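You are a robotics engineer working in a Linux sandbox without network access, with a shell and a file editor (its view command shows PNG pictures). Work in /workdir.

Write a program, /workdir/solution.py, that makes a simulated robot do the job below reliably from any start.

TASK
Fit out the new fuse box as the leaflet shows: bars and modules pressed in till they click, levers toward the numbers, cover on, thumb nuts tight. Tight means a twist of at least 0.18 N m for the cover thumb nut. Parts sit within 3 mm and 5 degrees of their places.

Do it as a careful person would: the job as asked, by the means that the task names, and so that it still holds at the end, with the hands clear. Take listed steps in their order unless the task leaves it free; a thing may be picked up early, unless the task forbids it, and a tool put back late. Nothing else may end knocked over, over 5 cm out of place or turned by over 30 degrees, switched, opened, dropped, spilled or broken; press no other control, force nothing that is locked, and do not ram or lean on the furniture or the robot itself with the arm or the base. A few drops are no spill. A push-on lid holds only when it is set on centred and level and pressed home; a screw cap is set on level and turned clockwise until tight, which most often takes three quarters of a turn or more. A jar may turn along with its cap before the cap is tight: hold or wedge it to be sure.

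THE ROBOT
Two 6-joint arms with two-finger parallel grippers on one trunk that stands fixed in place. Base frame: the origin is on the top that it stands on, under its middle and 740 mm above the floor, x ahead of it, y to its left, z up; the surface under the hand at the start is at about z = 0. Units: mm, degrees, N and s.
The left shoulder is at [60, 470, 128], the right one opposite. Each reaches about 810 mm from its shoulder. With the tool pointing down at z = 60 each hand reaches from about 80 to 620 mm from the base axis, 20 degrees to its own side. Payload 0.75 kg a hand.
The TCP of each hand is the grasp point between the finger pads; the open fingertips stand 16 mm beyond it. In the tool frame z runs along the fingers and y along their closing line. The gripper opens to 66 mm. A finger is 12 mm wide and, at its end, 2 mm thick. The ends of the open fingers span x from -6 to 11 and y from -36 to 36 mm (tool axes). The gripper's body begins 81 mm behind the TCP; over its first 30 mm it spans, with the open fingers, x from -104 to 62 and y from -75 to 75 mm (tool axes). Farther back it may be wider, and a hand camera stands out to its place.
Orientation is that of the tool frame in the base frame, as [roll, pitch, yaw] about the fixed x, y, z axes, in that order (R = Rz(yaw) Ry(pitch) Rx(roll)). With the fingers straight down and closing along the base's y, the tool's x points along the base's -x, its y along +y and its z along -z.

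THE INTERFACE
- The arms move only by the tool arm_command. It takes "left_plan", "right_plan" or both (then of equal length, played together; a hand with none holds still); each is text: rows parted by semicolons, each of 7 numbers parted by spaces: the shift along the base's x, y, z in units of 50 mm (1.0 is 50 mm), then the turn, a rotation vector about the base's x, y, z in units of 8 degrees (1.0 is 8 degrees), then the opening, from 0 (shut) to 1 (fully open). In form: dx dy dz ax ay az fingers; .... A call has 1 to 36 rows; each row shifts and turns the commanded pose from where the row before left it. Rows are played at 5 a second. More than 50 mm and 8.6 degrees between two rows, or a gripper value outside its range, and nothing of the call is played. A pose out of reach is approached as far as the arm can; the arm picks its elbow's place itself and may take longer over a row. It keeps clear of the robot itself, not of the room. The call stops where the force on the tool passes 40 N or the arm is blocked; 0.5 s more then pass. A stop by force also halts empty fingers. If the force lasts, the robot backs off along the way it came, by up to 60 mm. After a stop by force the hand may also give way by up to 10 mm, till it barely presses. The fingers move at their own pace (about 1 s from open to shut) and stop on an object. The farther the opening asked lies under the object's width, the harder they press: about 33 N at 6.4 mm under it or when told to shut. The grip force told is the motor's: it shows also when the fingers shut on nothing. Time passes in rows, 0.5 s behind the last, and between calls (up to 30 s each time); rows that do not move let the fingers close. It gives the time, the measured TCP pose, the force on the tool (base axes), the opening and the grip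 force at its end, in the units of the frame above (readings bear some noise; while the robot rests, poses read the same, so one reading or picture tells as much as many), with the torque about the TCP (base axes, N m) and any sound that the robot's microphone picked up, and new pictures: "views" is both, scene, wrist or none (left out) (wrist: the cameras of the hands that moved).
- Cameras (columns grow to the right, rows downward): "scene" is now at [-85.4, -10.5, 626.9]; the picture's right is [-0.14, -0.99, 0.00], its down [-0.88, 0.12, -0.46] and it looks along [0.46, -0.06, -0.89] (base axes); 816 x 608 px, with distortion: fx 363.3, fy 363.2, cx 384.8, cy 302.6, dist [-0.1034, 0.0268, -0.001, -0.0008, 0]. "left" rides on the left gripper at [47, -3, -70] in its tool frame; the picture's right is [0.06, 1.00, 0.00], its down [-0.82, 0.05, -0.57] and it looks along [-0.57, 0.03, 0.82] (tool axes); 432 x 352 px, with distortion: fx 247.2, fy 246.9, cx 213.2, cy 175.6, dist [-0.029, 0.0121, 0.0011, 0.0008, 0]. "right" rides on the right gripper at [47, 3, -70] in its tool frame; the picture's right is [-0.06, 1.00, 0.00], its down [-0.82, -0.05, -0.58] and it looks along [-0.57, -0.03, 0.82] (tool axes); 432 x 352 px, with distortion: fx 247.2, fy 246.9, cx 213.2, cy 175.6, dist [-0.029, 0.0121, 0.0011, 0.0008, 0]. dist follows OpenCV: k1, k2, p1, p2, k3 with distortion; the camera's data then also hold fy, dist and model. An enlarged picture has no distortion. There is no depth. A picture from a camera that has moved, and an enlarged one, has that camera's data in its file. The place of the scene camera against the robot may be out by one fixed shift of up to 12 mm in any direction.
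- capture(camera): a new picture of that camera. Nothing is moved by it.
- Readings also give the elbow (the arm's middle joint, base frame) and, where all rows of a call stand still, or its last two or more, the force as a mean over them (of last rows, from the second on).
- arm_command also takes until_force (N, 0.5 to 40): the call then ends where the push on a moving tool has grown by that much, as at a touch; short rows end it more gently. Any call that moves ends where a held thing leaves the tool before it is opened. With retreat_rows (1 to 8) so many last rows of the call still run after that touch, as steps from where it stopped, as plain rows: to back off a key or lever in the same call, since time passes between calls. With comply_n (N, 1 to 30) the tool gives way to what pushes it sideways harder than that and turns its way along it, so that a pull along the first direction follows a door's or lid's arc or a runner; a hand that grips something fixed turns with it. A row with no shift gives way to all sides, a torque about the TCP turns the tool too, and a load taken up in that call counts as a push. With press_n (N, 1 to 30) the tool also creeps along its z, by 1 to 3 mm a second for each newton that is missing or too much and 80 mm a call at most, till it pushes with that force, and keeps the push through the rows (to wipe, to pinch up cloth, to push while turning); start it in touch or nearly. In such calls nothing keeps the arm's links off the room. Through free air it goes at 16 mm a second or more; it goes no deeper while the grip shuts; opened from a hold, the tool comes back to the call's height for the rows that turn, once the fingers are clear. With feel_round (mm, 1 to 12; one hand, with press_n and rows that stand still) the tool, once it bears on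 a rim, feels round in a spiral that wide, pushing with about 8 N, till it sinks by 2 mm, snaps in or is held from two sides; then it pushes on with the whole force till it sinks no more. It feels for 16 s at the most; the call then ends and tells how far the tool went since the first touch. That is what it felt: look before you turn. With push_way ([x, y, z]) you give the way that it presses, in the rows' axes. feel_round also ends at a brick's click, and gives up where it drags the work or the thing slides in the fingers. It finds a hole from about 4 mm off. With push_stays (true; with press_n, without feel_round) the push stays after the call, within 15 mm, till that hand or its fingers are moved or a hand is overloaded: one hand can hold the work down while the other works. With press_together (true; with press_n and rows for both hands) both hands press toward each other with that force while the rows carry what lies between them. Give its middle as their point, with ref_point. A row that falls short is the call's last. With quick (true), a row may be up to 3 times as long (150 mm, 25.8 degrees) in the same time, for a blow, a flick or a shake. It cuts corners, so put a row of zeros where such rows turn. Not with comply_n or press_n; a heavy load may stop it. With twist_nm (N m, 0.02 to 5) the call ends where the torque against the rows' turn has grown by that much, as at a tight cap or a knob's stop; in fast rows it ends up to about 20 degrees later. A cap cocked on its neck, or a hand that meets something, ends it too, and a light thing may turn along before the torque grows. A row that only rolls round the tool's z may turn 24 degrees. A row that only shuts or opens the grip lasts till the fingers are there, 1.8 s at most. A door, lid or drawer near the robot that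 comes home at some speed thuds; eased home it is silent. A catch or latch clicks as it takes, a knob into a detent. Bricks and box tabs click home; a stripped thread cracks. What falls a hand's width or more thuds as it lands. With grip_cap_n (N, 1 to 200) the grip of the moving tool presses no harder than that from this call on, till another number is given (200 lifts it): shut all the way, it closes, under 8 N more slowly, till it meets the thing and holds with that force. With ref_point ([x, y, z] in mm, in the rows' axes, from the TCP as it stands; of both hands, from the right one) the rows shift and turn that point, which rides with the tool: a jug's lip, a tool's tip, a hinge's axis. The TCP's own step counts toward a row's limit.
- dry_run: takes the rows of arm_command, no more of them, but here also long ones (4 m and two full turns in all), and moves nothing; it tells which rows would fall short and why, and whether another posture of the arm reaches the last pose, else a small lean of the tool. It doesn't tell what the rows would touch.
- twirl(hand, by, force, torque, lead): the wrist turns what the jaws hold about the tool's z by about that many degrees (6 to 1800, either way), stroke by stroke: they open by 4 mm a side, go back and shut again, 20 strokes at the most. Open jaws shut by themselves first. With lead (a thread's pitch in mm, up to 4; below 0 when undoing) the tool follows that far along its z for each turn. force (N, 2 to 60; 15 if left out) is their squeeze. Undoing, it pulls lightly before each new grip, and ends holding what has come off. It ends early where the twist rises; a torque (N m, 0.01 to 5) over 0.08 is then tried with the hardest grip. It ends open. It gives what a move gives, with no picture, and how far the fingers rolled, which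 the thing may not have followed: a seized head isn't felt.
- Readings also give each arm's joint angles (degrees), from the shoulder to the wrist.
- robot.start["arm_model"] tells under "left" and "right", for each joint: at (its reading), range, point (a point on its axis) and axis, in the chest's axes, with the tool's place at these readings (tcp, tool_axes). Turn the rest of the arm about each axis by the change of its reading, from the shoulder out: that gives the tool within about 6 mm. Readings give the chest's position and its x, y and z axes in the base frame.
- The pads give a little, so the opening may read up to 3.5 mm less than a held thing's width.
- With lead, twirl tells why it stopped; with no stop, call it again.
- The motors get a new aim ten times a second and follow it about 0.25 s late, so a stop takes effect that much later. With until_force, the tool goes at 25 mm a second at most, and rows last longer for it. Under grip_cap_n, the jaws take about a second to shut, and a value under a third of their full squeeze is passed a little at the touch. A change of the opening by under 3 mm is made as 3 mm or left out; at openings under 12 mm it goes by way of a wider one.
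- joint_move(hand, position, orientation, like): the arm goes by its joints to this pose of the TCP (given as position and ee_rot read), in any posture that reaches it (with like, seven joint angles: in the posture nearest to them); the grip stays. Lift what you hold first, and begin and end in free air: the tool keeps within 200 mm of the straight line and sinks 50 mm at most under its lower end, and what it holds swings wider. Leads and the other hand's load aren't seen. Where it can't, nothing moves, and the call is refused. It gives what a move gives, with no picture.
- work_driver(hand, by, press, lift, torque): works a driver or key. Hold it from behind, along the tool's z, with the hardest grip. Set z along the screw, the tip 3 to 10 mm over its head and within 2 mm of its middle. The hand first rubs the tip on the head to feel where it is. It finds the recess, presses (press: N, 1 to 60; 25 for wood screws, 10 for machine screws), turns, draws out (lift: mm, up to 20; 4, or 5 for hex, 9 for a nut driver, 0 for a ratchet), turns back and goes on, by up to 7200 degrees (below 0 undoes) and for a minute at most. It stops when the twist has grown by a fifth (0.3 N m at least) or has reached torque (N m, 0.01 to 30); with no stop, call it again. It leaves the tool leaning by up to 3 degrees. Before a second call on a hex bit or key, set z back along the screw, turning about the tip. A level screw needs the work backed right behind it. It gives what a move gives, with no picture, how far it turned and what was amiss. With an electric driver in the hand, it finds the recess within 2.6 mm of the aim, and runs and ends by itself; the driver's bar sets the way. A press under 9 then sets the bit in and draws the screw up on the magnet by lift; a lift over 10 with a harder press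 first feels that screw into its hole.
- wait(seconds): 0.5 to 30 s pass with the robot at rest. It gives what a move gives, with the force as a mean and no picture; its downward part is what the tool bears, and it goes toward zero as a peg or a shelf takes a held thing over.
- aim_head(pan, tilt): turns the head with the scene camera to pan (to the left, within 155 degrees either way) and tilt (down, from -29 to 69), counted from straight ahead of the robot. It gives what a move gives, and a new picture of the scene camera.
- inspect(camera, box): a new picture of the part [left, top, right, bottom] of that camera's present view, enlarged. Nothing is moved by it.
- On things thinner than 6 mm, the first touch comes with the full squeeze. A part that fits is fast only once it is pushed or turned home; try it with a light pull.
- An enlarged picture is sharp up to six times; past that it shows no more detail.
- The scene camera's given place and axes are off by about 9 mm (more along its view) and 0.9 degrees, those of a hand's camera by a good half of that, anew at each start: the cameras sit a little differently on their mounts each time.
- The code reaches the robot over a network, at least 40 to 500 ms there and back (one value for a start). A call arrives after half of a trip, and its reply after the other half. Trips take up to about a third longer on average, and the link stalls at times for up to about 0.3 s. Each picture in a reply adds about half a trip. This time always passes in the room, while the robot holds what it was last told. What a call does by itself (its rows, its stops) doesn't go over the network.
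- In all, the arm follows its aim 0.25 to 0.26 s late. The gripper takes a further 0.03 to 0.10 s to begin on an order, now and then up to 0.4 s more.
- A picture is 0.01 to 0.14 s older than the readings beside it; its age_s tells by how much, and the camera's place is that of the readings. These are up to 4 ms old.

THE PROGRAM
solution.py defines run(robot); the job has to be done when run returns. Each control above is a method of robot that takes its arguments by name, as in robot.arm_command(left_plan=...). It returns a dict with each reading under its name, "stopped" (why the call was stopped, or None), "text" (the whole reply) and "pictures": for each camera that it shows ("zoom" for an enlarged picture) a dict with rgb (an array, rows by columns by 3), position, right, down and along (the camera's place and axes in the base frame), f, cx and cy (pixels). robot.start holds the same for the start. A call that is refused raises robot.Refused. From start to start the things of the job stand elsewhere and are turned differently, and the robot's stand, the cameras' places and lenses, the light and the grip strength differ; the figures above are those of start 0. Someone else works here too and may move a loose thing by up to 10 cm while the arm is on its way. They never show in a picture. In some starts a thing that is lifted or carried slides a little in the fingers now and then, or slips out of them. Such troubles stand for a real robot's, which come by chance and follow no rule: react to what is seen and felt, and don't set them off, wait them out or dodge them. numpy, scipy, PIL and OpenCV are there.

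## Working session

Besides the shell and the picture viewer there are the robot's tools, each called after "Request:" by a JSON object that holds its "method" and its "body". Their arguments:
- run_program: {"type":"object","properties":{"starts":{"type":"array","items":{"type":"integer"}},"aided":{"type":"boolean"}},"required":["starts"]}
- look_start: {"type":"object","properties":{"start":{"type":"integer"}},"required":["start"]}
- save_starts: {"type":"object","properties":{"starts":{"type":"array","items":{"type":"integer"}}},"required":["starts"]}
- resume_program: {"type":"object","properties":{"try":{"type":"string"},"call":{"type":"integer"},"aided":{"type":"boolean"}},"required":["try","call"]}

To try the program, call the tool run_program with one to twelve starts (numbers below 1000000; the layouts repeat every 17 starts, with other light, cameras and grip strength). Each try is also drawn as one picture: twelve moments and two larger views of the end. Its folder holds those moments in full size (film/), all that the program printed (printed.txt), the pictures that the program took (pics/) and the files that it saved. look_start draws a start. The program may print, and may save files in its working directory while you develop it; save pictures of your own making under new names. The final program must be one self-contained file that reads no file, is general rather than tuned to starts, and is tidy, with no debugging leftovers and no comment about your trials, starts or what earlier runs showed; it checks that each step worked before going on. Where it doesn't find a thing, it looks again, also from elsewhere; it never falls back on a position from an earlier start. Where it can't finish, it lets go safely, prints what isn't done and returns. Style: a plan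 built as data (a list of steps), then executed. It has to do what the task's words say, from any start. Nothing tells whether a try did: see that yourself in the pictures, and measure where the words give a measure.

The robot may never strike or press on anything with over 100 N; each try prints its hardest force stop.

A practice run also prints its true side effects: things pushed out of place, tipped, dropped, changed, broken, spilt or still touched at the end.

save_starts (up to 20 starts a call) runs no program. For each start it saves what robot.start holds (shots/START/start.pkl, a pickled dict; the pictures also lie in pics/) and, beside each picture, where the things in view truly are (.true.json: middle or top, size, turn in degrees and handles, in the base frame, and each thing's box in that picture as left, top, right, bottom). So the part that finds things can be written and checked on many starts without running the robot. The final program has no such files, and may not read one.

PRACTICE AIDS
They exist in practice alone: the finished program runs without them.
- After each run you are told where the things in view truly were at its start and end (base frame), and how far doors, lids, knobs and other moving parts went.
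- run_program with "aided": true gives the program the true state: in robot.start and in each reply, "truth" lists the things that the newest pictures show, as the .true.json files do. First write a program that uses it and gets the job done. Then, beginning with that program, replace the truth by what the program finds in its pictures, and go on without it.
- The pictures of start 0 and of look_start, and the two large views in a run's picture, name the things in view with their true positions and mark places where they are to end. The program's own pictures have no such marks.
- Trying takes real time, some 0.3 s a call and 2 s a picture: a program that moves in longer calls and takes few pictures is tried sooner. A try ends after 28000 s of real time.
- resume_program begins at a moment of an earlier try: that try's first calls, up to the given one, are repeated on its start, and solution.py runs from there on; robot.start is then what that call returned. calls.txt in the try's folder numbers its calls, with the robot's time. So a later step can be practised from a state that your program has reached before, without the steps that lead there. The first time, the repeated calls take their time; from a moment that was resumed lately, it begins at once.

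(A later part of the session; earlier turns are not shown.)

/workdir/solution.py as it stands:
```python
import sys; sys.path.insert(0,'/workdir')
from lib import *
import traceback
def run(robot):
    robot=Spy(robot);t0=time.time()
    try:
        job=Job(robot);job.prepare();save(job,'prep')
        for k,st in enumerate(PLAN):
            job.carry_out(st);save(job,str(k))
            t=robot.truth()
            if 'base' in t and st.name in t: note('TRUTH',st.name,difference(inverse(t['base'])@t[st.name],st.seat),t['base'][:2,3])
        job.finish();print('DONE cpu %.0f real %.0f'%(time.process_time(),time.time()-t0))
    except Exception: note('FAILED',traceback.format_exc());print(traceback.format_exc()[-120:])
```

View /workdir/runs/033_start92/film.png

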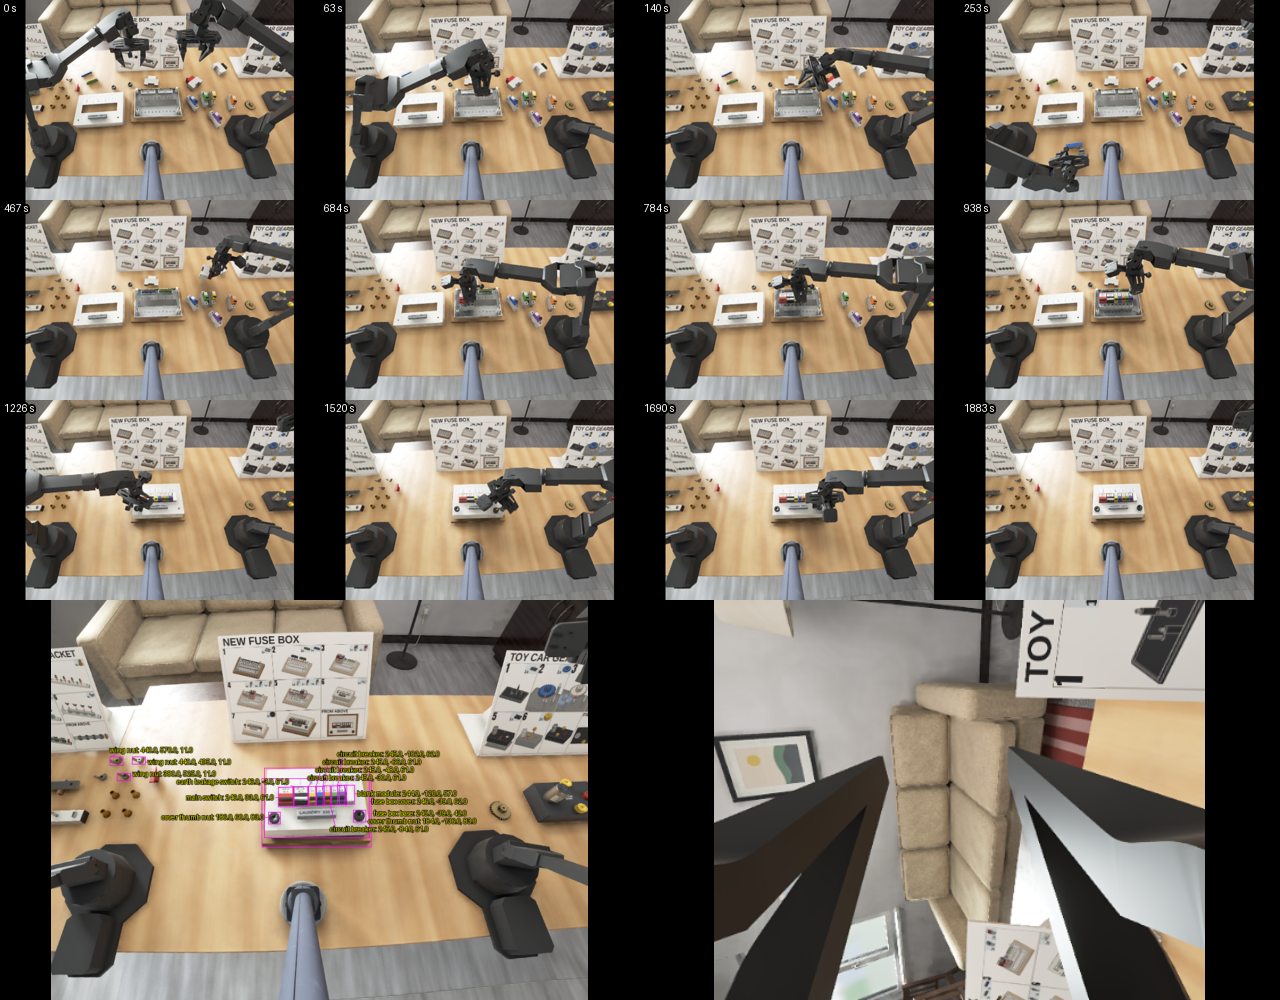

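```bash
cd /workdir; ls; wc -l src/*.py; cat build.py
```

```text
__pycache__
b1.py
b2.py
b3.py
basefit.pkl
bench.py
build.py
cal.pkl
calib.pkl
crop.py
dev0.py
dev1.py
dev2.py
dev3.py
dev_drop.py
dev_full.py
drops.pkl
ed.py
f1.py
f2.py
f3.py
f4.py
f5.py
lg
lga
lib.py
modfit.pkl
mods.pkl
mont.py
old
p1.py
p2.py
p3.py
p4.py
pics
q.py
runs
s1.py
s2.py
s2lib.py
shots
slips.py
solution.py
src
start0
surv34.pkl
surv38.pkl
surv40.pkl
surv42.pkl
surv44.pkl
surv47.pkl
surv48.pkl
surv50.pkl
t20.py
u1.py
u2.py
u2b.py
u3.py
v1.py
v2.py
v3.py
v4.py
v5.py
v6.py
view
w1.py
wristfit.pkl
zfit.pkl
   156 src/a_geometry.py
   165 src/b_shapes.py
   288 src/c_parts.py
   470 src/d_vision.py
   156 src/e_arm.py
   191 src/f_planning.py
   226 src/g_table.py
    87 src/h_calibration.py
   421 src/i_job.py
  2160 total
"""dev: joins src/*.py into a self-contained program, without the note(...) calls"""
import ast,glob,sys
text=''.join(open(f).read() for f in sorted(glob.glob('/workdir/src/*.py')))
drop=set()
for node in ast.walk(ast.parse(text)):
    if isinstance(node,ast.Expr) and isinstance(node.value,ast.Call) and getattr(node.value.func,'id','')=='note':
        drop|=set(range(node.lineno,node.end_lineno+1))
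lines=[l for k,l in enumerate(text.splitlines(),1) if k not in drop and not l.rstrip().endswith('# dev')]
out='\n'.join(lines)+'\n'
ast.parse(out);assert 'note(' not in out
open(sys.argv[1] if len(sys.argv)>1 else '/workdir/solution.py','w').write(out)
print(len(lines),'lines; longest',max(map(len,lines)))
```

```bash
cd /workdir; ./lga 033_start92 850 880 | cut -c1-260 | head -80; echo ------; ./lga 033_start77 115 150 | cut -c1-260 | head -80
```

```text
850 c1049 t1488 load 0.43 0.51 23.80 [ 0.3 -0.2  0.   0.2 -0.6 -0. ]
851 c1051 t1490 load 0.72 0.63 23.80 [-0.3 -0.1  0.2  0.1 -0.4  0. ]
852 c1053 t1496 load 0.72 0.62 23.80 [-0.2  0.   0.1  0.  -0.2 -0. ]
853 c1053 t1496 base 0.47 [-0.9  1.4 -0.2  0.3  0.5  0.1]
854 c1053 t1496 hover [ 1.9  0.6 47.2  0.5 -0.4 -0.2]
855 c1055 t1498 load 0.70 0.56 23.80 [-0.3 -0.   0.3  0.1 -0.3  0. ]
856 c1055 t1498 base 0.41 [-0.1 -0.3  0.8 -0.   0.1 -0. ]
857 c1055 t1498 line 0.00 22 [-0.5 -0.5  0.3  0.3  0.3  0.1]
858 c1057 t1500 load 0.75 0.63 23.80 [-0.2 -0.   0.2  0.  -0.3  0. ]
859 c1057 t1500 base 0.44 [ 0.2 -0.1  0.2 -0.  -0.1 -0. ]
860 c1057 t1500 line 0.00 15 [-0.  -2.3  0.1 -0.2  0.3  0.1]
861 c1059 t1502 load 0.73 0.63 23.80 [-0.3 -0.   0.3  0.1 -0.4  0. ]
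862 c1059 t1502 base 0.47 [ 0.2 -0.2  0.2 -0.1 -0.3 -0. ]
863 c1059 t1502 line 0.00 15 [ 0.7 -0.5  0.1 -0.1 -0.2 -0.2]
864 c1061 t1504 load 0.69 0.64 23.80 [-0.7 -0.1  0.4  0.1 -0.9  0.1]
865 c1061 t1504 base 0.51 [-0.7 -0.5 -0.1  0.   0.3 -0. ]
866 c1061 t1504 lowered [-0.4 -1.2  4.9  0.3  0.7  0.1] [0.1, -0.2, -3.7] False True
867 c1062 t1511 stroke 0 4.78 179.80 None [1.6, 1.4, -0.4] [-0.03, 0.04, 0.0] 23.80
868 c1065 t1520 base 0.50 [-0.1 -0.  -1.  -0.  -0.   0. ]
869 c1065 t1520 on seat second thumb nut 0.14 0.48 [-3.2  0.8  7.8 -0.1 -0.8 -0. ]
870 c1065 t1520 TROUBLE second thumb nut it is not at its seat
871 c1070 t1527 find red 0.42 2
872 c1070 t1527 follow True [0. 0. 0. 0. 0. 0.]
873 c1071 t1527 seat? second thumb nut 0.03 [-5.1  3.   4.4 -2.  -2.  -0.2]
874 c1076 t1527 find dark 0.17 1
875 c1081 t1527 find dark 0.16 2
876 c1087 t1527 find dark 0.16 3
877 c1088 t1527 fallen [2086.4 1514.  1341.8  161.7    0.     0.  -155.2] 1.00 0.54
878 c1089 t1527 fallen [41.4  0.   0.   0.   0.   0.   0.   0. ] 0.00 0.00
879 c1090 t1527 fallen [2189.9  832.5  620.1] 0.98 0.48
880 c1090 t1527 stray second thumb nut 0.54 3 [ 172.3 -116.6   83.5] [ 0.  0. -1.]
------
115 c200 t318 load 0.66 0.66 12.80 [-0.1 -0.   0.1 -0.1  0.3 -0.1]
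116 c200 t318 base 0.49 [-0.2 -0.3  0.  -0.   0.   0. ]
117 c200 t318 pressed 22 False [ 0.9 -0.4  1.8 -1.  -0.2 -0.5] [2.1, -4.4, 3.5]
118 c203 t322 load 0.67 0.66 12.80 [-0.2 -0.1  0.1  0.2  0.8 -0.2]
119 c203 t322 base 0.47 [ 0.1  0.1 -0.1 -0.  -0.  -0. ]
120 c203 t322 pressed 27 True [ 0.2 -0.2  0.3 -0.9 -0.5 -0.4] [3.2, -8.1, 0.8]
121 c207 t326 base 0.58 [ 0.3  0.1  0.6  0.3 -0.2 -0. ]
122 c207 t326 on seat neutral bar 0.63 0.76 [ 0.2  0.   0.7  0.3 -0.2 -0.1]
123 c208 t328 STATE 0 call 208
124 c209 t328 TRUTH neutral bar [  -0.    -0.6    0.5   -0.    -0.  -180. ] [255. -28.]
125 c209 t328 leg earth bar left ('spare', 23) 52.43 False False [512.5 477.2   7. ] [0. 1. 0.]
126 c211 t338 loose earth bar 0.43 0.43 0.27 [ 0.4 -0.1  0.7  0.3 -0.4 -0.5]
127 c211 t338 TROUBLE earth bar it is not where it was seen
128 c215 t344 find blue 0.47 2
129 c215 t344 follow True [0. 0. 0. 0. 0. 0.]
130 c216 t344 seat? earth bar 0.06 [ 0.4 -3.1  4.9 -2.1 -0.   0. ]
131 c218 t344 find slate 0.61 1
132 c220 t344 find green 0.60 1
133 c221 t344 find red 0.57 1
134 c223 t344 find yellow 0.59 1
135 c225 t344 find blue 0.60 1
136 c227 t344 find orange 0.58 1
137 c229 t344 find green 0.62 1
138 c231 t344 find purple 0.55 1
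139 c233 t344 find dark 0.60 1
140 c235 t344 find white 0.57 1
141 c236 t344 find dark 0.56 1
142 c240 t344 find dark 0.58 1
143 c240 t344 again -3.80 []
144 c240 t344 leg earth bar left ('spare', 23) 51.69 False False [554.3 481.7   7. ] [0. 1. 0.]
145 c242 t373 loose earth bar 0.42 0.42 0.31 [-0.4  0.   0.3  0.1 -0.5 -0.5]
146 c242 t373 TROUBLE earth bar it is not where it was seen
147 c246 t379 find blue 0.47 2
148 c246 t379 follow True [0. 0. 0. 0. 0. 0.]
149 c247 t379 seat? earth bar 0.06 [ 1.5 -1.1  4.4 -0.9  0.1 -0.1]
150 c249 t379 find slate 0.61 1
```

```bash
cd /workdir; cat src/a_geometry.py src/b_shapes.py
```

```text
"""Fits out the fuse box: terminal bars, modules, cover and thumb nuts.

The job is a list of steps (PLAN). For each step the part is found by matching its shape with the pictures, brought
to its seat by as few grips as its pose and the arms' reach allow, lined up under the hand's camera and fastened.
Lengths are in millimetres and angles in degrees.
"""
import copy
import itertools
from dataclasses import dataclass, field, replace
from functools import cached_property, lru_cache

import cv2
import numpy as np
from scipy.optimize import least_squares
from scipy.spatial import ConvexHull
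from scipy.spatial.transform import Rotation

RANDOM = np.random.default_rng(0)


class Trouble(Exception):
    """Something did not go as planned."""


# ---------------------------------------------------------------------------
# Poses: 4 x 4 matrices, or stacks of them
# ---------------------------------------------------------------------------

def pose(position=(0, 0, 0), rotation=None):
    T = np.zeros(np.shape(position)[:-1] + (4, 4)) + np.eye(4)
    T[..., :3, 3] = position
    if rotation is not None:
        T[..., :3, :3] = rotation
    return T


def shift(x=0.0, y=0.0, z=0.0):
    return pose(np.stack(np.broadcast_arrays(x, y, z), -1))


def turn(axis, degrees):
    """A turn about axis 0, 1 or 2."""
    angle, i, j = np.radians(degrees), (axis + 1) % 3, (axis + 2) % 3
    T = np.zeros(np.shape(angle) + (4, 4)) + np.eye(4)
    T[..., i, i] = T[..., j, j] = np.cos(angle)
    T[..., j, i], T[..., i, j] = np.sin(angle), -np.sin(angle)
    return T


def inverse(T):
    return np.linalg.inv(T)


def apply(T, points):
    """The points in the outer frame; for a stack of poses, one set of points each."""
    origin = T[..., None, :3, 3] if T.ndim > 2 else T[:3, 3]
    return np.asarray(points, float) @ np.swapaxes(T[..., :3, :3], -1, -2) + origin


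def from_vector(v):
    """The pose with shift v[:3] and rotation vector v[3:]."""
    v = np.asarray(v, float)
    rotation = Rotation.from_rotvec(v[..., 3:].reshape(-1, 3), degrees=True).as_matrix()
    return pose(v[..., :3], rotation.reshape(*v.shape[:-1], 3, 3))


def difference(A, B):
    """The shift and the turn, in the outer axes, that take pose B to pose A."""
    between = Rotation.from_matrix(A[..., :3, :3] @ np.swapaxes(B[..., :3, :3], -1, -2))
    return np.concatenate([A[..., :3, 3] - B[..., :3, 3], between.as_rotvec(degrees=True)], -1)


def moved(T, v):
    """Pose T after a shift and a turn about its own origin, both in the outer axes."""
    step = from_vector(v)
    return pose(T[..., :3, 3] + step[..., :3, 3], step[..., :3, :3] @ T[..., :3, :3])


def raised(T, height):
    return shift(z=height) @ T


def size(v):
    return np.linalg.norm(v, axis=-1)


def unit(v):
    return v / (size(v)[..., None] + 1e-12)


def spreads(*sigmas, axes=None):
    """The information matrix for these standard errors of shift and turn, along the axes of a pose."""
    R = np.kron(np.eye(2), np.eye(3) if axes is None else axes[:3, :3])
    return R @ np.diag(1.0 / np.square(sigmas)) @ R.T


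def evenly(shift_error, turn_error):
    return spreads(*[shift_error] * 3, *[turn_error] * 3)


def swayed(centre, T, information):
    """The covariance of the pose T when it moves with a frame at `centre`, whose pose is known that well."""
    lever = np.eye(6)
    lever[:3, 3:] = np.radians(np.cross(np.eye(3), T[:3, 3] - centre)).T
    return lever @ np.linalg.inv(information) @ lever.T


DOWN = turn(1, 180)

# ---------------------------------------------------------------------------
# Arm kinematics. Joints: waist, shoulder, elbow, forearm roll, wrist, hand roll
# ---------------------------------------------------------------------------

SHOULDERS = {"left": np.array([60.0, 470.0, 128.0]), "right": np.array([60.0, -470.0, 128.0])}
UPPER_ARM, ELBOW_OFFSET, FOREARM, HAND_LENGTH = 300.0, 60.0, 300.0, 199.7
JOINT_AXES = (2, 1, 1, 2, 1, 2)
JOINT_LOW = np.array([-150.0, -75.0, 20.0, -115.0, 18.0, -168.0])
JOINT_HIGH = np.array([150.0, 70.0, 160.0, 115.0, 122.0, 168.0])


def joint_frames(shoulder, q):
    """Frames after each of the six joints, and the tool's."""
    q = np.moveaxis(np.asarray(q, float), -1, 0)
    steps = [pose(shoulder) @ turn(2, q[0]), turn(1, q[1]), shift(ELBOW_OFFSET, 0, UPPER_ARM) @ turn(1, q[2]),
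             turn(2, q[3]), shift(z=FOREARM) @ turn(1, q[4]), turn(2, q[5]), shift(z=HAND_LENGTH)]
    return list(itertools.accumulate(steps, np.matmul))


def tool_pose(shoulder, q):
    return joint_frames(shoulder, q)[-1]


def joints_for(shoulder, T):
    """Joint angles for a tool pose, with the elbow up; not numbers where it is too far."""
    wrist = T[..., :3, 3] - HAND_LENGTH * T[..., :3, 2] - shoulder
    upper, far = np.hypot(UPPER_ARM, ELBOW_OFFSET), size(wrist)
    line = np.arctan2(size(wrist[..., :2]), wrist[..., 2])
    with np.errstate(invalid="ignore"):
        first = line - np.arccos((upper ** 2 + far ** 2 - FOREARM ** 2) / (2 * upper * far))
        second = line + np.arccos((FOREARM ** 2 + far ** 2 - upper ** 2) / (2 * FOREARM * far))
    waist, lift = np.arctan2(wrist[..., 1], wrist[..., 0]), first - np.arctan2(ELBOW_OFFSET, UPPER_ARM)
    M = turn(1, -np.degrees(second)) @ turn(2, -np.degrees(waist)) @ T
    return np.degrees(np.stack([waist, lift, second - lift, np.arctan2(M[..., 1, 2], M[..., 0, 2]),
                                np.arccos(np.clip(M[..., 2, 2], -1, 1)), np.arctan2(M[..., 2, 1], -M[..., 2, 0])], -1))


def joint_margin(q):
    """Degrees left to the nearest limit. The wrist bends less where the gripper's back faces the forearm."""
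    folded = JOINT_HIGH[4] - 0.45 * (np.abs(q[..., 5]) - 125.0) - q[..., 4]
    return np.nan_to_num(np.minimum(np.minimum(q - JOINT_LOW, JOINT_HIGH - q).min(-1), folded), nan=-1e3)


def wrist_reach(q):
    """The level distance from the shoulder to the wrist."""
    lift, forearm = np.radians(q[..., 1]), np.radians(q[..., 1] + q[..., 2])
    return UPPER_ARM * np.sin(lift) + ELBOW_OFFSET * np.cos(lift) + FOREARM * np.sin(forearm)


# ---------------------------------------------------------------------------
# Shapes: rigid things made of convex, coloured pieces
# ---------------------------------------------------------------------------

COLOURS = {"table": (178, 140, 98), "wood": (156, 116, 79), "white": (218, 216, 211), "grey": (189, 184, 177),
           "floor": (162, 157, 153), "steel": (124, 123, 120), "copper": (140, 90, 64), "brass": (170, 130, 55),
           "dark": (54, 52, 51), "red": (196, 62, 58), "yellow": (221, 190, 77), "blue": (68, 106, 176),
           "orange": (210, 124, 60), "green": (90, 152, 79), "purple": (122, 82, 154), "slate": (160, 165, 174)}
COLOUR_NAMES = list(COLOURS)


def loft(colour, *levels):
    """A convex piece through rectangles (x0, x1, y0, y1, z)."""
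    return np.array([(x, y, z) for x0, x1, y0, y1, z in levels for x in (x0, x1) for y in (y0, y1)], float), colour


def block(colour, x0, x1, y0, y1, z0, z1):
    return loft(colour, (x0, x1, y0, y1, z0), (x0, x1, y0, y1, z1))


def rod(colour, x, y, radius, z0, z1, sides=16):
    angles = np.linspace(0, 2 * np.pi, sides, endpoint=False)
    return np.array([(x + radius * np.cos(a), y + radius * np.sin(a), z) for a in angles for z in (z0, z1)]), colour


def frame(colour, x, y, outer, inner, z0, z1):
    """Four blocks round an opening; outer and inner are half lengths and half widths."""
    (a, b), (c, d) = outer, inner
    return [block(colour, x - a, x + a, y - b, y - d, z0, z1), block(colour, x - a, x + a, y + d, y + b, z0, z1),
            block(colour, x - a, x - c, y - d, y + d, z0, z1), block(colour, x + c, x + a, y - d, y + d, z0, z1)]


class Shape:
    """Planes for ray casting, and samples of the edges and faces for matching with pictures."""

    def __init__(self, pieces, spacing=2.0):
        self.pieces, self.spacing = pieces, spacing
        self.vertices = np.vstack([vertices for vertices, _ in pieces])
        self.low, self.high = self.vertices.min(0), self.vertices.max(0)
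        self.middle, self.span = (self.low + self.high) / 2, size(self.high - self.low)
        self.hulls = [ConvexHull(vertices) for vertices, _ in pieces]
        planes = [np.unique(hull.equations.round(4) + 0.0, axis=0) for hull in self.hulls]
        self.planes = np.vstack(planes).astype(np.float32)
        self.first_plane = np.cumsum([0] + [len(p) for p in planes[:-1]])
        self.plane_piece = np.repeat(np.arange(len(planes)), [len(p) for p in planes])
        self.colours = np.array([COLOUR_NAMES.index(colour) for _, colour in pieces])

    def only(self, colour):
        return Shape([piece for piece, own in zip(self.pieces, self.colours) if own == colour])

    def gaps(self, points):
        """For each point and piece, how far the point lies outside it (negative inside)."""
        heights = np.asarray(points, np.float32) @ self.planes[:, :3].T + self.planes[:, 3]
        return np.maximum.reduceat(heights, self.first_plane, axis=1)

    def piece_at(self, points):
        gaps = self.gaps(points)
        return np.where(gaps.min(1) < 0, gaps.argmin(1), -1)

    def cast(self, origin, rays):
        """Where rays first meet the shape, in ray lengths (inf for a miss), and on which plane."""
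        rays = np.asarray(rays, np.float32)
        depth, plane = np.full(len(rays), np.inf), np.zeros(len(rays), int)
        with np.errstate(divide="ignore", invalid="ignore"):
            ends = (np.array([self.low, self.high])[:, None] - origin) / rays
        near = np.flatnonzero(np.maximum(ends.min(0).max(1), 0) <= ends.max(0).min(1) + 1e-4)
        if len(near):
            rate = self.planes[:, :3] @ rays[near].T
            rate[np.abs(rate) < 1e-6] = 1e-6
            reach = -(self.planes[:, :3] @ np.float32(origin) + self.planes[:, 3])[:, None] / rate
            inward, outward = np.where(rate < 0, reach, np.float32(0)), np.where(rate > 0, reach, np.float32(np.inf))
            spans = list(zip(self.first_plane, [*self.first_plane[1:], len(self.planes)]))
            enter = np.array([inward[a:b].max(0) for a, b in spans])
            enter[enter >= np.array([outward[a:b].min(0) for a, b in spans])] = np.inf
            depth[near] = enter.min(0)
            plane[near] = np.where(self.plane_piece[:, None] == enter.argmin(0), inward, -1).argmax(0)
        return depth, plane

    def sees(self, eye, points):
        """Which points on the shape are in sight from the eye."""
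        return self.cast(eye, points - eye)[0] > 1.0 - 0.8 / size(points - eye)

    @cached_property
    def cloud(self):
        """Points all over the surface, for telling how near the shape comes to other things."""
        spacing = max(self.spacing, self.span / 22)
        points = [self.vertices]
        for hull in self.hulls:
            for a, b, c in hull.points[hull.simplices]:
                count = int(max(size(b - a), size(c - a), size(c - b)) / spacing * 1.5) + 1
                points.append([a + (i * (b - a) + j * (c - a)) / count for i in range(count + 1) for j in range(count + 1 - i)])
        points = np.vstack(points)
        return points[np.unique(np.floor(points / spacing), axis=0, return_index=True)[1]]

    @cached_property
    def edges(self):
        """Points on the edges, their directions and the normals of the two faces that meet there."""
        rows = []
        for index, hull in enumerate(self.hulls):
            for a, b in zip(np.repeat(np.arange(len(hull.neighbors)), 3), hull.neighbors.ravel()):
                if a < b and size(hull.equations[a] - hull.equations[b]) > 1e-3:
                    start, end = hull.points[np.intersect1d(hull.simplices[a], hull.simplices[b])]
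                    count = max(1, round(size(end - start) / self.spacing))
                    rows += [(index, *start + (end - start) * (k + 0.5) / count, *unit(end - start),
                              *hull.equations[a, :3], *hull.equations[b, :3]) for k in range(count)]
        piece, points, ways, first, second = np.split(np.array(rows), [1, 4, 7, 10], axis=1)
        cosine = np.sum(first * second, 1, keepdims=True)
        over_first = self.piece_at(points + 0.3 * unit(first * cosine - second) + 0.05 * first)
        over_second = self.piece_at(points + 0.3 * unit(second * cosine - first) + 0.05 * second)
        other = np.maximum(over_first, over_second)
        seam = (other >= 0) & (self.colours[other] == self.colours[piece[:, 0].astype(int)])
        keep = ((over_first < 0) | (over_second < 0)) & ~seam
        return points[keep], ways[keep], np.stack([first, second], 1)[keep]

    def edges_seen(self, eye, index):
        """Which of these edge samples show as an outline or a crease from the eye."""
        points, normals = self.edges[0][index], self.edges[2][index]
        facing = np.einsum("nij,nj->ni", normals, eye - points)
        sharp = np.sum(normals[:, 0] * normals[:, 1], 1) < 0.9
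        seen = (facing.max(1) > 0) & ((facing.min(1) <= 0) | sharp)
        seen[seen] = self.sees(eye, points[seen])
        return seen

    @cached_property
    def sketch(self):
        """What shows of the shape from each of many directions."""
        heights, angles = np.linspace(-0.99, 0.99, 120), np.arange(120) * np.pi * (3 - np.sqrt(5))
        directions = np.c_[np.sqrt(1 - heights ** 2)[:, None] * np.c_[np.cos(angles), np.sin(angles)], heights]
        points, ways, _ = self.edges
        sides = []
        for eye in self.middle + max(3 * self.span, 600) * directions:
            square = np.linalg.svd((eye - self.middle)[None])[2][1:]
            flat = (self.vertices - self.middle) @ square.T
            rays = self.middle + RANDOM.uniform(flat.min(0), flat.max(0), (700, 2)) @ square - eye
            depth, plane = self.cast(eye, rays)
            hit = np.flatnonzero(np.isfinite(depth))
            colours = self.colours[self.plane_piece[plane]]
            share = np.bincount(colours[hit])[colours[hit]] ** -0.5
            faces = RANDOM.choice(hit, 60, p=share / share.sum())
            areas = np.prod(np.ptp(flat, axis=0)) / len(rays) * np.bincount(colours[hit])[colours[faces]] / np.bincount(colours[faces])[colours[faces]]
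            edges = np.arange(len(points))[::1 + len(points) // 400]
            edges = edges[self.edges_seen(eye, edges)]
            length = len(edges) * (1 + len(points) // 400) * self.spacing
            across = unit(np.cross(ways[edges], points[edges] - eye)) * (4 + self.span / 80)
            beside = np.vstack([points[edges] + across, points[edges] - across])
            beside = beside[np.isinf(self.cast(eye, beside - eye)[0])]
            edges = edges[np.linspace(0, len(edges) - 1, 70).astype(int)]
            sides.append((eye + rays[faces] * depth[faces, None], colours[faces], areas, points[edges], ways[edges], length,
                          beside[np.linspace(0, len(beside) - 1, 30).astype(int)]))
        return Sketch(directions, *map(np.array, zip(*sides)))


@dataclass
class Sketch:
    """For each direction: points on the faces, points on the edges, and points just outside the outline."""
    directions: np.ndarray
    face_points: np.ndarray
    face_colours: np.ndarray
    face_areas: np.ndarray
    edge_points: np.ndarray
    edge_ways: np.ndarray
    edge_length: np.ndarray
    halo_points: np.ndarray
```

```bash
cd /workdir; cat src/c_parts.py
```

```text
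# ---------------------------------------------------------------------------
# The things of the job. The base's x runs along the rail toward slot 10, its y away from the numbers
# ---------------------------------------------------------------------------

SIDES = (-1, 1)
SLOT_PITCH, STUD_X, STUD_Y, HOLDER_X, HOLDER_Y = 18.0, 98.0, -60.0, 46.0, 61.6
FLOOR, RAIL_TOP, BLADE_TOP, HOLDER_FLOOR, HOLDER_TOP, POST_TOP, STUD_TOP = 23.3, 29.0, 32.8, 35.5, 41.0, 71.2, 81.0
FINGER_END, FULL_OPENING = np.array([3.4, 0.0, 16.0]), 66.0
WIDEST_RELEASE = 64.4  # any wider, a bar could wedge between its brass's end and its body's


def base_pieces():
    pieces = [block("wood", -135, 135, -98, 98, 0, 18), block("floor", -114.3, 114.3, -79.2, 79.2, 18, FLOOR),
              *frame("white", 0, 0, (116.9, 81.8), (114.3, 79.2), 18, 38.6),
              block("steel", -100.5, 100.5, -17, 17, FLOOR, RAIL_TOP)]
    pieces += [block("copper", x - 0.5, x + 0.5, 24, 34.8, FLOOR, BLADE_TOP) for x in (np.arange(10) - 4.5) * SLOT_PITCH]
    for side in SIDES:
        x = side * HOLDER_X
        pieces += [block("white", x - 38.2, x + 38.2, HOLDER_Y - 10.7, HOLDER_Y + 10.7, FLOOR, HOLDER_FLOOR),
                   *frame("white", x, HOLDER_Y, (38.2, 10.7), (35.5, 8.0), HOLDER_FLOOR, HOLDER_TOP),
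                   rod("white", side * 104, 60, 6, FLOOR, POST_TOP), rod("white", side * STUD_X, STUD_Y, 7, FLOOR, POST_TOP),
                   rod("brass", side * STUD_X, STUD_Y, 2.9, POST_TOP, STUD_TOP, 12)]
    return pieces


def module_pieces(slots, nose, lever=None):
    """A body on two feet, one of them slit for the blades; on top the nose with its lever and label."""
    w = slots * SLOT_PITCH / 2 - 0.4
    pieces = [block("grey", -w, w, -40.5, 40.5, 10, 44), block(nose, -w, w, -22.5, 22.5, 44, 65.6),
              loft("grey", (0.8 - w, w - 0.8, -40.5, -19.5, 0), (-w, w, -40.5, -17.9, 2.2), (-w, w, -40.5, -17.9, 10))]
    blades = (np.arange(slots) - (slots - 1) / 2) * SLOT_PITCH
    pieces += [loft("grey", (a + 0.8, b - 0.8, 19.5, 40.5, 0), (a, b, 17.9, 40.5, 2.2), (a, b, 17.9, 40.5, 10))
               for a, b in zip([-w, *blades + 1.1], [*blades - 1.1, w])]
    if lever:
        pieces += [loft(lever, (1.9 - w, w - 1.9, -18, -7.6, 65.6), (1.9 - w, w - 1.9, -18, -13, 74)),
                   block("white", 1.4 - w, w - 1.4, 3, 19.1, 65.6, 66.3)]
    return pieces


def bar_pieces(colour):
    return [loft(colour, (-34, 34, -6, 6, 0), (-35, 35, -7, 7, 1.6), (-35, 35, -7, 7, 18)),
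            block("brass", -31, 31, -4, 4, 18, 22.8), *(rod("grey", x, 0, 2.8, 22.8, 23.5, 9) for x in np.arange(-3, 4) * 8.5)]


def cover_pieces():
    return [*frame("white", 0, 0, (121, 86), (118, 83), 0, 41), *frame("white", 0, 0, (121, 86), (91, 23.5), 41, 44),
            block("slate", -45, 45, -59.7, -44, 44, 61.2),
            *(rod("dark", side * STUD_X, STUD_Y, 4, 44, 44.2, 12) for side in SIDES)]


def finger_pieces(opening, padding=0.0, whole=False):
    levels = ((-1.6, 8.4, 0.0, 1.5, 16), (-14.8, 16.2, 3.6, 18.4, -22))
    if whole:
        levels = (levels[0], (-22, 24, 4.0, 28.0, -42), (-22, 24, 4.0, 30.0, -62))
    return [loft("dark", *((x0 - padding, x1 + padding, side * (opening / 2 + inner - padding),
                            side * (opening / 2 + outer + padding), z + padding) for x0, x1, inner, outer, z in levels))
            for side in SIDES]


@lru_cache(maxsize=None)
def fingers(opening):
    """The fingers as they hide things from the hand's camera."""
    return Shape(finger_pieces(opening, 1.5, True))


@lru_cache(maxsize=None)
def finger_cloud(opening):
    return Shape(finger_pieces(opening, whole=True), 7).cloud


GRIPPER_BODY = Shape([block("dark", -32, 30, -77, 77, -102, -78), block("dark", -107, -32, -26, 26, -135, -88),
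                      block("dark", 30, 64, -14, 14, -94, -66), block("dark", -40, 38, -32, 32, -225, -102)], 15)


@dataclass(eq=False)
class Grip:
    """A way to hold a part: the tool's pose in the part's frame."""
    T: np.ndarray
    width: float
    opening: float
    seat_cost: float = np.inf
    pick_cost: float = 0.0
    beside: float = 0.0  # the fingers come down this far off the part, along its z
    spare: bool = False  # the fingers come along their own length, not straight down

    def is_like(self, other):
        return size(self.T[:3, :3].ravel() - other.T[:3, :3].ravel()) < 0.5

    def before(self, T, distance):
        """The tool's pose that far short of this grip on a part at T: over it, but square to the closing line."""
        if self.spare:
            return T @ self.T @ shift(z=-distance)
        tool = T @ shift(z=self.beside) @ self.T
        up = unit((0, 0, 1) - tool[..., 2:3, 1] * tool[..., :3, 1])
        return pose(up * np.asarray(distance)[..., None]) @ tool


def grips(end, way, width, opening, **notes):
    """The two grips that bring the fingers' ends to a point, with the tool turned by `way` from straight down."""
    return [Grip(pose(end) @ way @ DOWN @ turn(2, flip) @ pose(-FINGER_END), width, opening, **notes) for flip in (0, 180)]


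def module_grips(slots):
    """By the ends of the nose, from above or slanting from either side; when it lies, also by label and underside."""
    found = []
    for lean in (0, 15, -15, 30, -30, 45, -45, 60, -60, 75, -75, 90, -90):
        sine = np.sin(np.radians(lean))
        end = (-sine * (4.0 if slots == 1 else 1.0), 0, 50.0 + 2.5 * abs(sine) + max(0.0, abs(lean) - 55) / 6)
        found += grips(end, turn(1, lean), 45, 59, seat_cost={0: 0, 15: 8}.get(lean, np.inf))
    for grip in found:
        grip.seat_cost += 1.5 * (grip.T[0, 0] < 0)  # from the neighbour's side the hand's camera sees less
    for side, lean in itertools.product(SIDES, (0, 15, -15, 28, -28)):
        way = turn(1, side * 90) @ turn(2, 90) @ turn(1, lean)
        end = (side * (slots * SLOT_PITCH / 2 - 11.0), 5.0 - 5.0 * way[1, 2], 38.0)
        found += grips(end, way, 56, FULL_OPENING, pick_cost=5)
    return found


def bar_grips():
    """Across the body when it stands; across body and brass when it lies; by the brass's ends to stand it up."""
    found = []
    for lean in (0, 18, -18, 35, -35):
        low = 5.0 * abs(np.sin(np.radians(lean)))
        found += grips((0, 0, 12.5 + low * 0.7), turn(1, lean), 14, 26, seat_cost={0: 0, 18: 8}.get(abs(lean), np.inf))
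        for side in SIDES:
            found += grips((0, side * (3.5 - low), 11.5), turn(0, side * 90) @ turn(1, lean), 23, 36)
    for side, lean in itertools.product(SIDES, (30, 38, 46, 54, 62)):
        sine, cosine = np.sin(np.radians(lean)), np.cos(np.radians(lean))
        found += grips((0, side * (4.5 - 5.0 * cosine), 18.0 + 5.0 * sine), turn(0, side * lean) @ turn(2, 90), 62, 66,
                       beside=4.5)
    return found


def nut_grips():
    """Across the knurl: from above to screw it on, slanting to fetch it from afar."""
    return [grip for yaw in range(0, 180, 30) for lean in (0, 20, -20, 35, -35)
            for grip in grips((0, 0, 4.0 + abs(lean) / 12), turn(2, yaw) @ turn(1, lean), 26, 40, seat_cost=np.inf if lean else 0)]


def cover_grips():
    return [grip for lean in (0, 15, -15, 30, -30)
            for grip in grips((0, -52, 46.0 + abs(lean) / 12), turn(1, lean), 16, 30, seat_cost=abs(lean) / 5)]


ACROSS_X, ACROSS_Y, ACROSS_Z = turn(2, 90), np.eye(4), turn(0, 90)


def module_pinches(slots):
    width = slots * SLOT_PITCH - 1
    pinches = [((0, y, z), ACROSS_X, width) for y, z in ((0, 26), (-28, 12), (28, 12), (-28, 32), (28, 32), (0, 54))]
    for x in (-1, 1) if slots == 1 else (-10, 0, 10):
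        pinches += [((x, 0, 56), ACROSS_Y, 45), ((x, 11, 38), ACROSS_Z, 56)]
        for side in SIDES:
            pinches += [((x, side * 29.2, 3.5), ACROSS_Y, 23), ((x, side * 33, 22), ACROSS_Z, 44)]
    return pinches


BAR_PINCHES = [pinch for x in (-25, -12, 0, 12, 25) for pinch in (((x, 0, 10), ACROSS_Y, 14), ((x, 0, 11.5), ACROSS_Z, 23))]
NUT_PINCHES = [((0, 0, 11.4), turn(2, yaw), 26) for yaw in range(0, 180, 30)]
COVER_PINCHES = [((x, -52, 53), ACROSS_Y, 16) for x in (-25, 0, 25)]


@dataclass(eq=False)
class Kind:
    """A shape, the colour that gives it away, the ways it can rest and be held, and the turns that change nothing.

    It is set down only on the first few of its sides, each at the cost of its unsteadiness.
    A pinch is a place where fingers can close on it: a point, a turn of the closing line, and the width there."""
    shape: Shape
    colour: str
    sides: tuple = (np.eye(4),)
    unsteadiness: tuple = (0,)
    grips: list = field(default_factory=list)
    pinches: list = field(default_factory=list)
    symmetries: tuple = (0,)
    swing: float = 180.0

    @cached_property
    def spare_grips(self):
        """For awkward places: grips on all its pinches, from every side on which the part itself leaves room."""
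        found = []
        for (point, closing, width), play in itertools.product(self.pinches, (10, 5)):
            opening, cost = min(width + play, FULL_OPENING), 14 - play / 2
            swept = np.vstack([finger_cloud(width + 3), *(finger_cloud(opening) - (0, 0, back) for back in (0, 4, 12, 24))])
            for angle, depth in itertools.product(range(0, 360, 12), (2, 6)):
                way = closing @ turn(1, angle)
                pair = grips(point - depth * way[:3, 2], way, width, opening, pick_cost=cost - depth / 2, spare=True)
                found += [grip for grip in pair if self.shape.gaps(apply(grip.T, swept)).min() > 0.3]
        return found

    @cached_property
    def rests(self):
        """Its poses on the table, with its middle over the origin."""
        turned = [apply(side, self.shape.vertices) for side in self.sides]
        return np.array([pose(-np.r_[(v.min(0) + v.max(0))[:2] / 2, v[:, 2].min()]) @ side
                         for v, side in zip(turned, self.sides)])

    def rest_of(self, T):
        return self.rests[np.argmax(self.rests[:, 2, :3] @ T[2, :3])]

    def levelled(self, T):
        """The nearest pose in which it rests on the table."""
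        between, middle = T @ inverse(self.rest_of(T)), apply(T, self.shape.middle)
        level = turn(2, np.degrees(np.arctan2(between[1, 0] - between[0, 1], between[0, 0] + between[1, 1]))) @ self.rest_of(T)
        return shift(*(middle - apply(level, self.shape.middle))[:2]) @ level

    def lies_flat(self, T):
        return size(difference(self.levelled(T), T)) < 4.5

    def lookalikes(self, T):
        """The ways in which it could rest in the same place and direction."""
        return [T @ inverse(self.rest_of(T)) @ turn(2, yaw) @ rest for rest in self.rests for yaw in (0, 180)]


def module(slots, nose, lever=None):
    sides = (np.eye(4), turn(1, -90), turn(1, 90))
    return Kind(Shape(module_pieces(slots, nose, lever), 1.5), nose, sides, (0, 0, 0), module_grips(slots), module_pinches(slots))


def bar(colour):
    sides = (np.eye(4), turn(0, 90), turn(1, 90), turn(0, 180))
    return Kind(Shape(bar_pieces(colour), 1.2), colour, sides, (0, 0, 9), bar_grips(), BAR_PINCHES, (0, 180))


BASE = Kind(Shape(base_pieces(), 2.5), "steel")
LEAFLET_STEPS = Shape([block("white", -half, half, -212, 212, 0, 275 - 2.7 * half) for half in np.arange(7, 100, 5)])
LEAFLET = Kind(Shape([loft("white", (-96.5, 96.5, -210, 210, 0), (-1.5, 1.5, -210, 210, 265))], 6), "white", swing=10.0)
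COVER = Kind(Shape(cover_pieces(), 2.5), "slate", grips=cover_grips(), pinches=COVER_PINCHES)
NUT = Kind(Shape([rod("dark", 0, 0, 12.7, 5.8, 17, 24), rod("brass", 0, 0, 7, 0, 5.8)], 1.2), "dark",
           (np.eye(4), turn(0, 90), turn(0, 180)), (0, 6), nut_grips(), NUT_PINCHES, tuple(range(0, 360, 30)))


@dataclass(eq=False)
class Fastening:
    """How a part comes home. The heights count from its seat."""
    action: str
    over: float  # it passes over the other parts
    stages: tuple  # it is lined up
    guided: float  # it is within its guides
    resting: float  # it bears on its catch, seat or thread
    beside: float = 0.0  # how far aside it comes down, to keep off a neighbour
    dodge: float = 0.0  # how far it moves toward an end that has come down on something
    stroke: int = 0  # how far it is turned with each grip


CLIP = Fastening("click_in", 50, (24, 12), 4.0, 3.0)
FIRST_ON_RAIL = Fastening("click_in", 60, (28, 15), 7.5, 5.0)
NEXT_ON_RAIL = Fastening("click_in", 82, (32, 15), 7.5, 5.0, beside=6.0)
LAY_ON = Fastening("lay_on", 60, (36, 23), 5.0, 0.0, dodge=1.2)
SCREW_ON = Fastening("screw_on", 35, (22, 15), 7.0, 5.5, stroke=180)
PITCH, TWIST = 1.0, 0.25


@dataclass(eq=False)
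class Step:
    """One part of the leaflet: its seat on the base, and how it is fastened there."""
    name: str
    kind: Kind
    seat: np.ndarray
    fastening: Fastening

    def within_guides(self, T):
        """Whether the part, at this pose on the base, only has to be fastened."""
        off = min(difference(T, self.seat @ turn(2, np.array(self.kind.symmetries, float))), key=size)
        return size(off[:2]) < 3.5 and off[2] < self.fastening.guided + 1 and size(off[3:]) < 18


def slot(first, last=None):
    return shift(((first + (last or first)) / 2 - 5.5) * SLOT_PITCH, 0, FLOOR)


PLAN = [
    Step("neutral bar", bar("blue"), shift(-HOLDER_X, HOLDER_Y, HOLDER_FLOOR), CLIP),
    Step("earth bar", bar("green"), shift(HOLDER_X, HOLDER_Y, HOLDER_FLOOR), CLIP),
    Step("main switch", module(2, "red", "dark"), slot(1, 2), FIRST_ON_RAIL),
    Step("earth leakage switch", module(2, "dark", "white"), slot(3, 4), NEXT_ON_RAIL),
    Step("yellow breaker", module(1, "yellow", "dark"), slot(5), NEXT_ON_RAIL),
    Step("blue breaker", module(1, "blue", "dark"), slot(6), NEXT_ON_RAIL),
    Step("orange breaker", module(1, "orange", "dark"), slot(7), NEXT_ON_RAIL),
    Step("green breaker", module(1, "green", "dark"), slot(8), NEXT_ON_RAIL),
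    Step("purple breaker", module(1, "purple", "dark"), slot(9), NEXT_ON_RAIL),
    Step("blank module", module(1, "white"), slot(10), NEXT_ON_RAIL),
    Step("cover", COVER, shift(0, 0, POST_TOP - 41), LAY_ON),
    Step("first thumb nut", NUT, shift(-STUD_X, STUD_Y, POST_TOP + 3), SCREW_ON),
    Step("second thumb nut", NUT, shift(STUD_X, STUD_Y, POST_TOP + 3), SCREW_ON),
]
```

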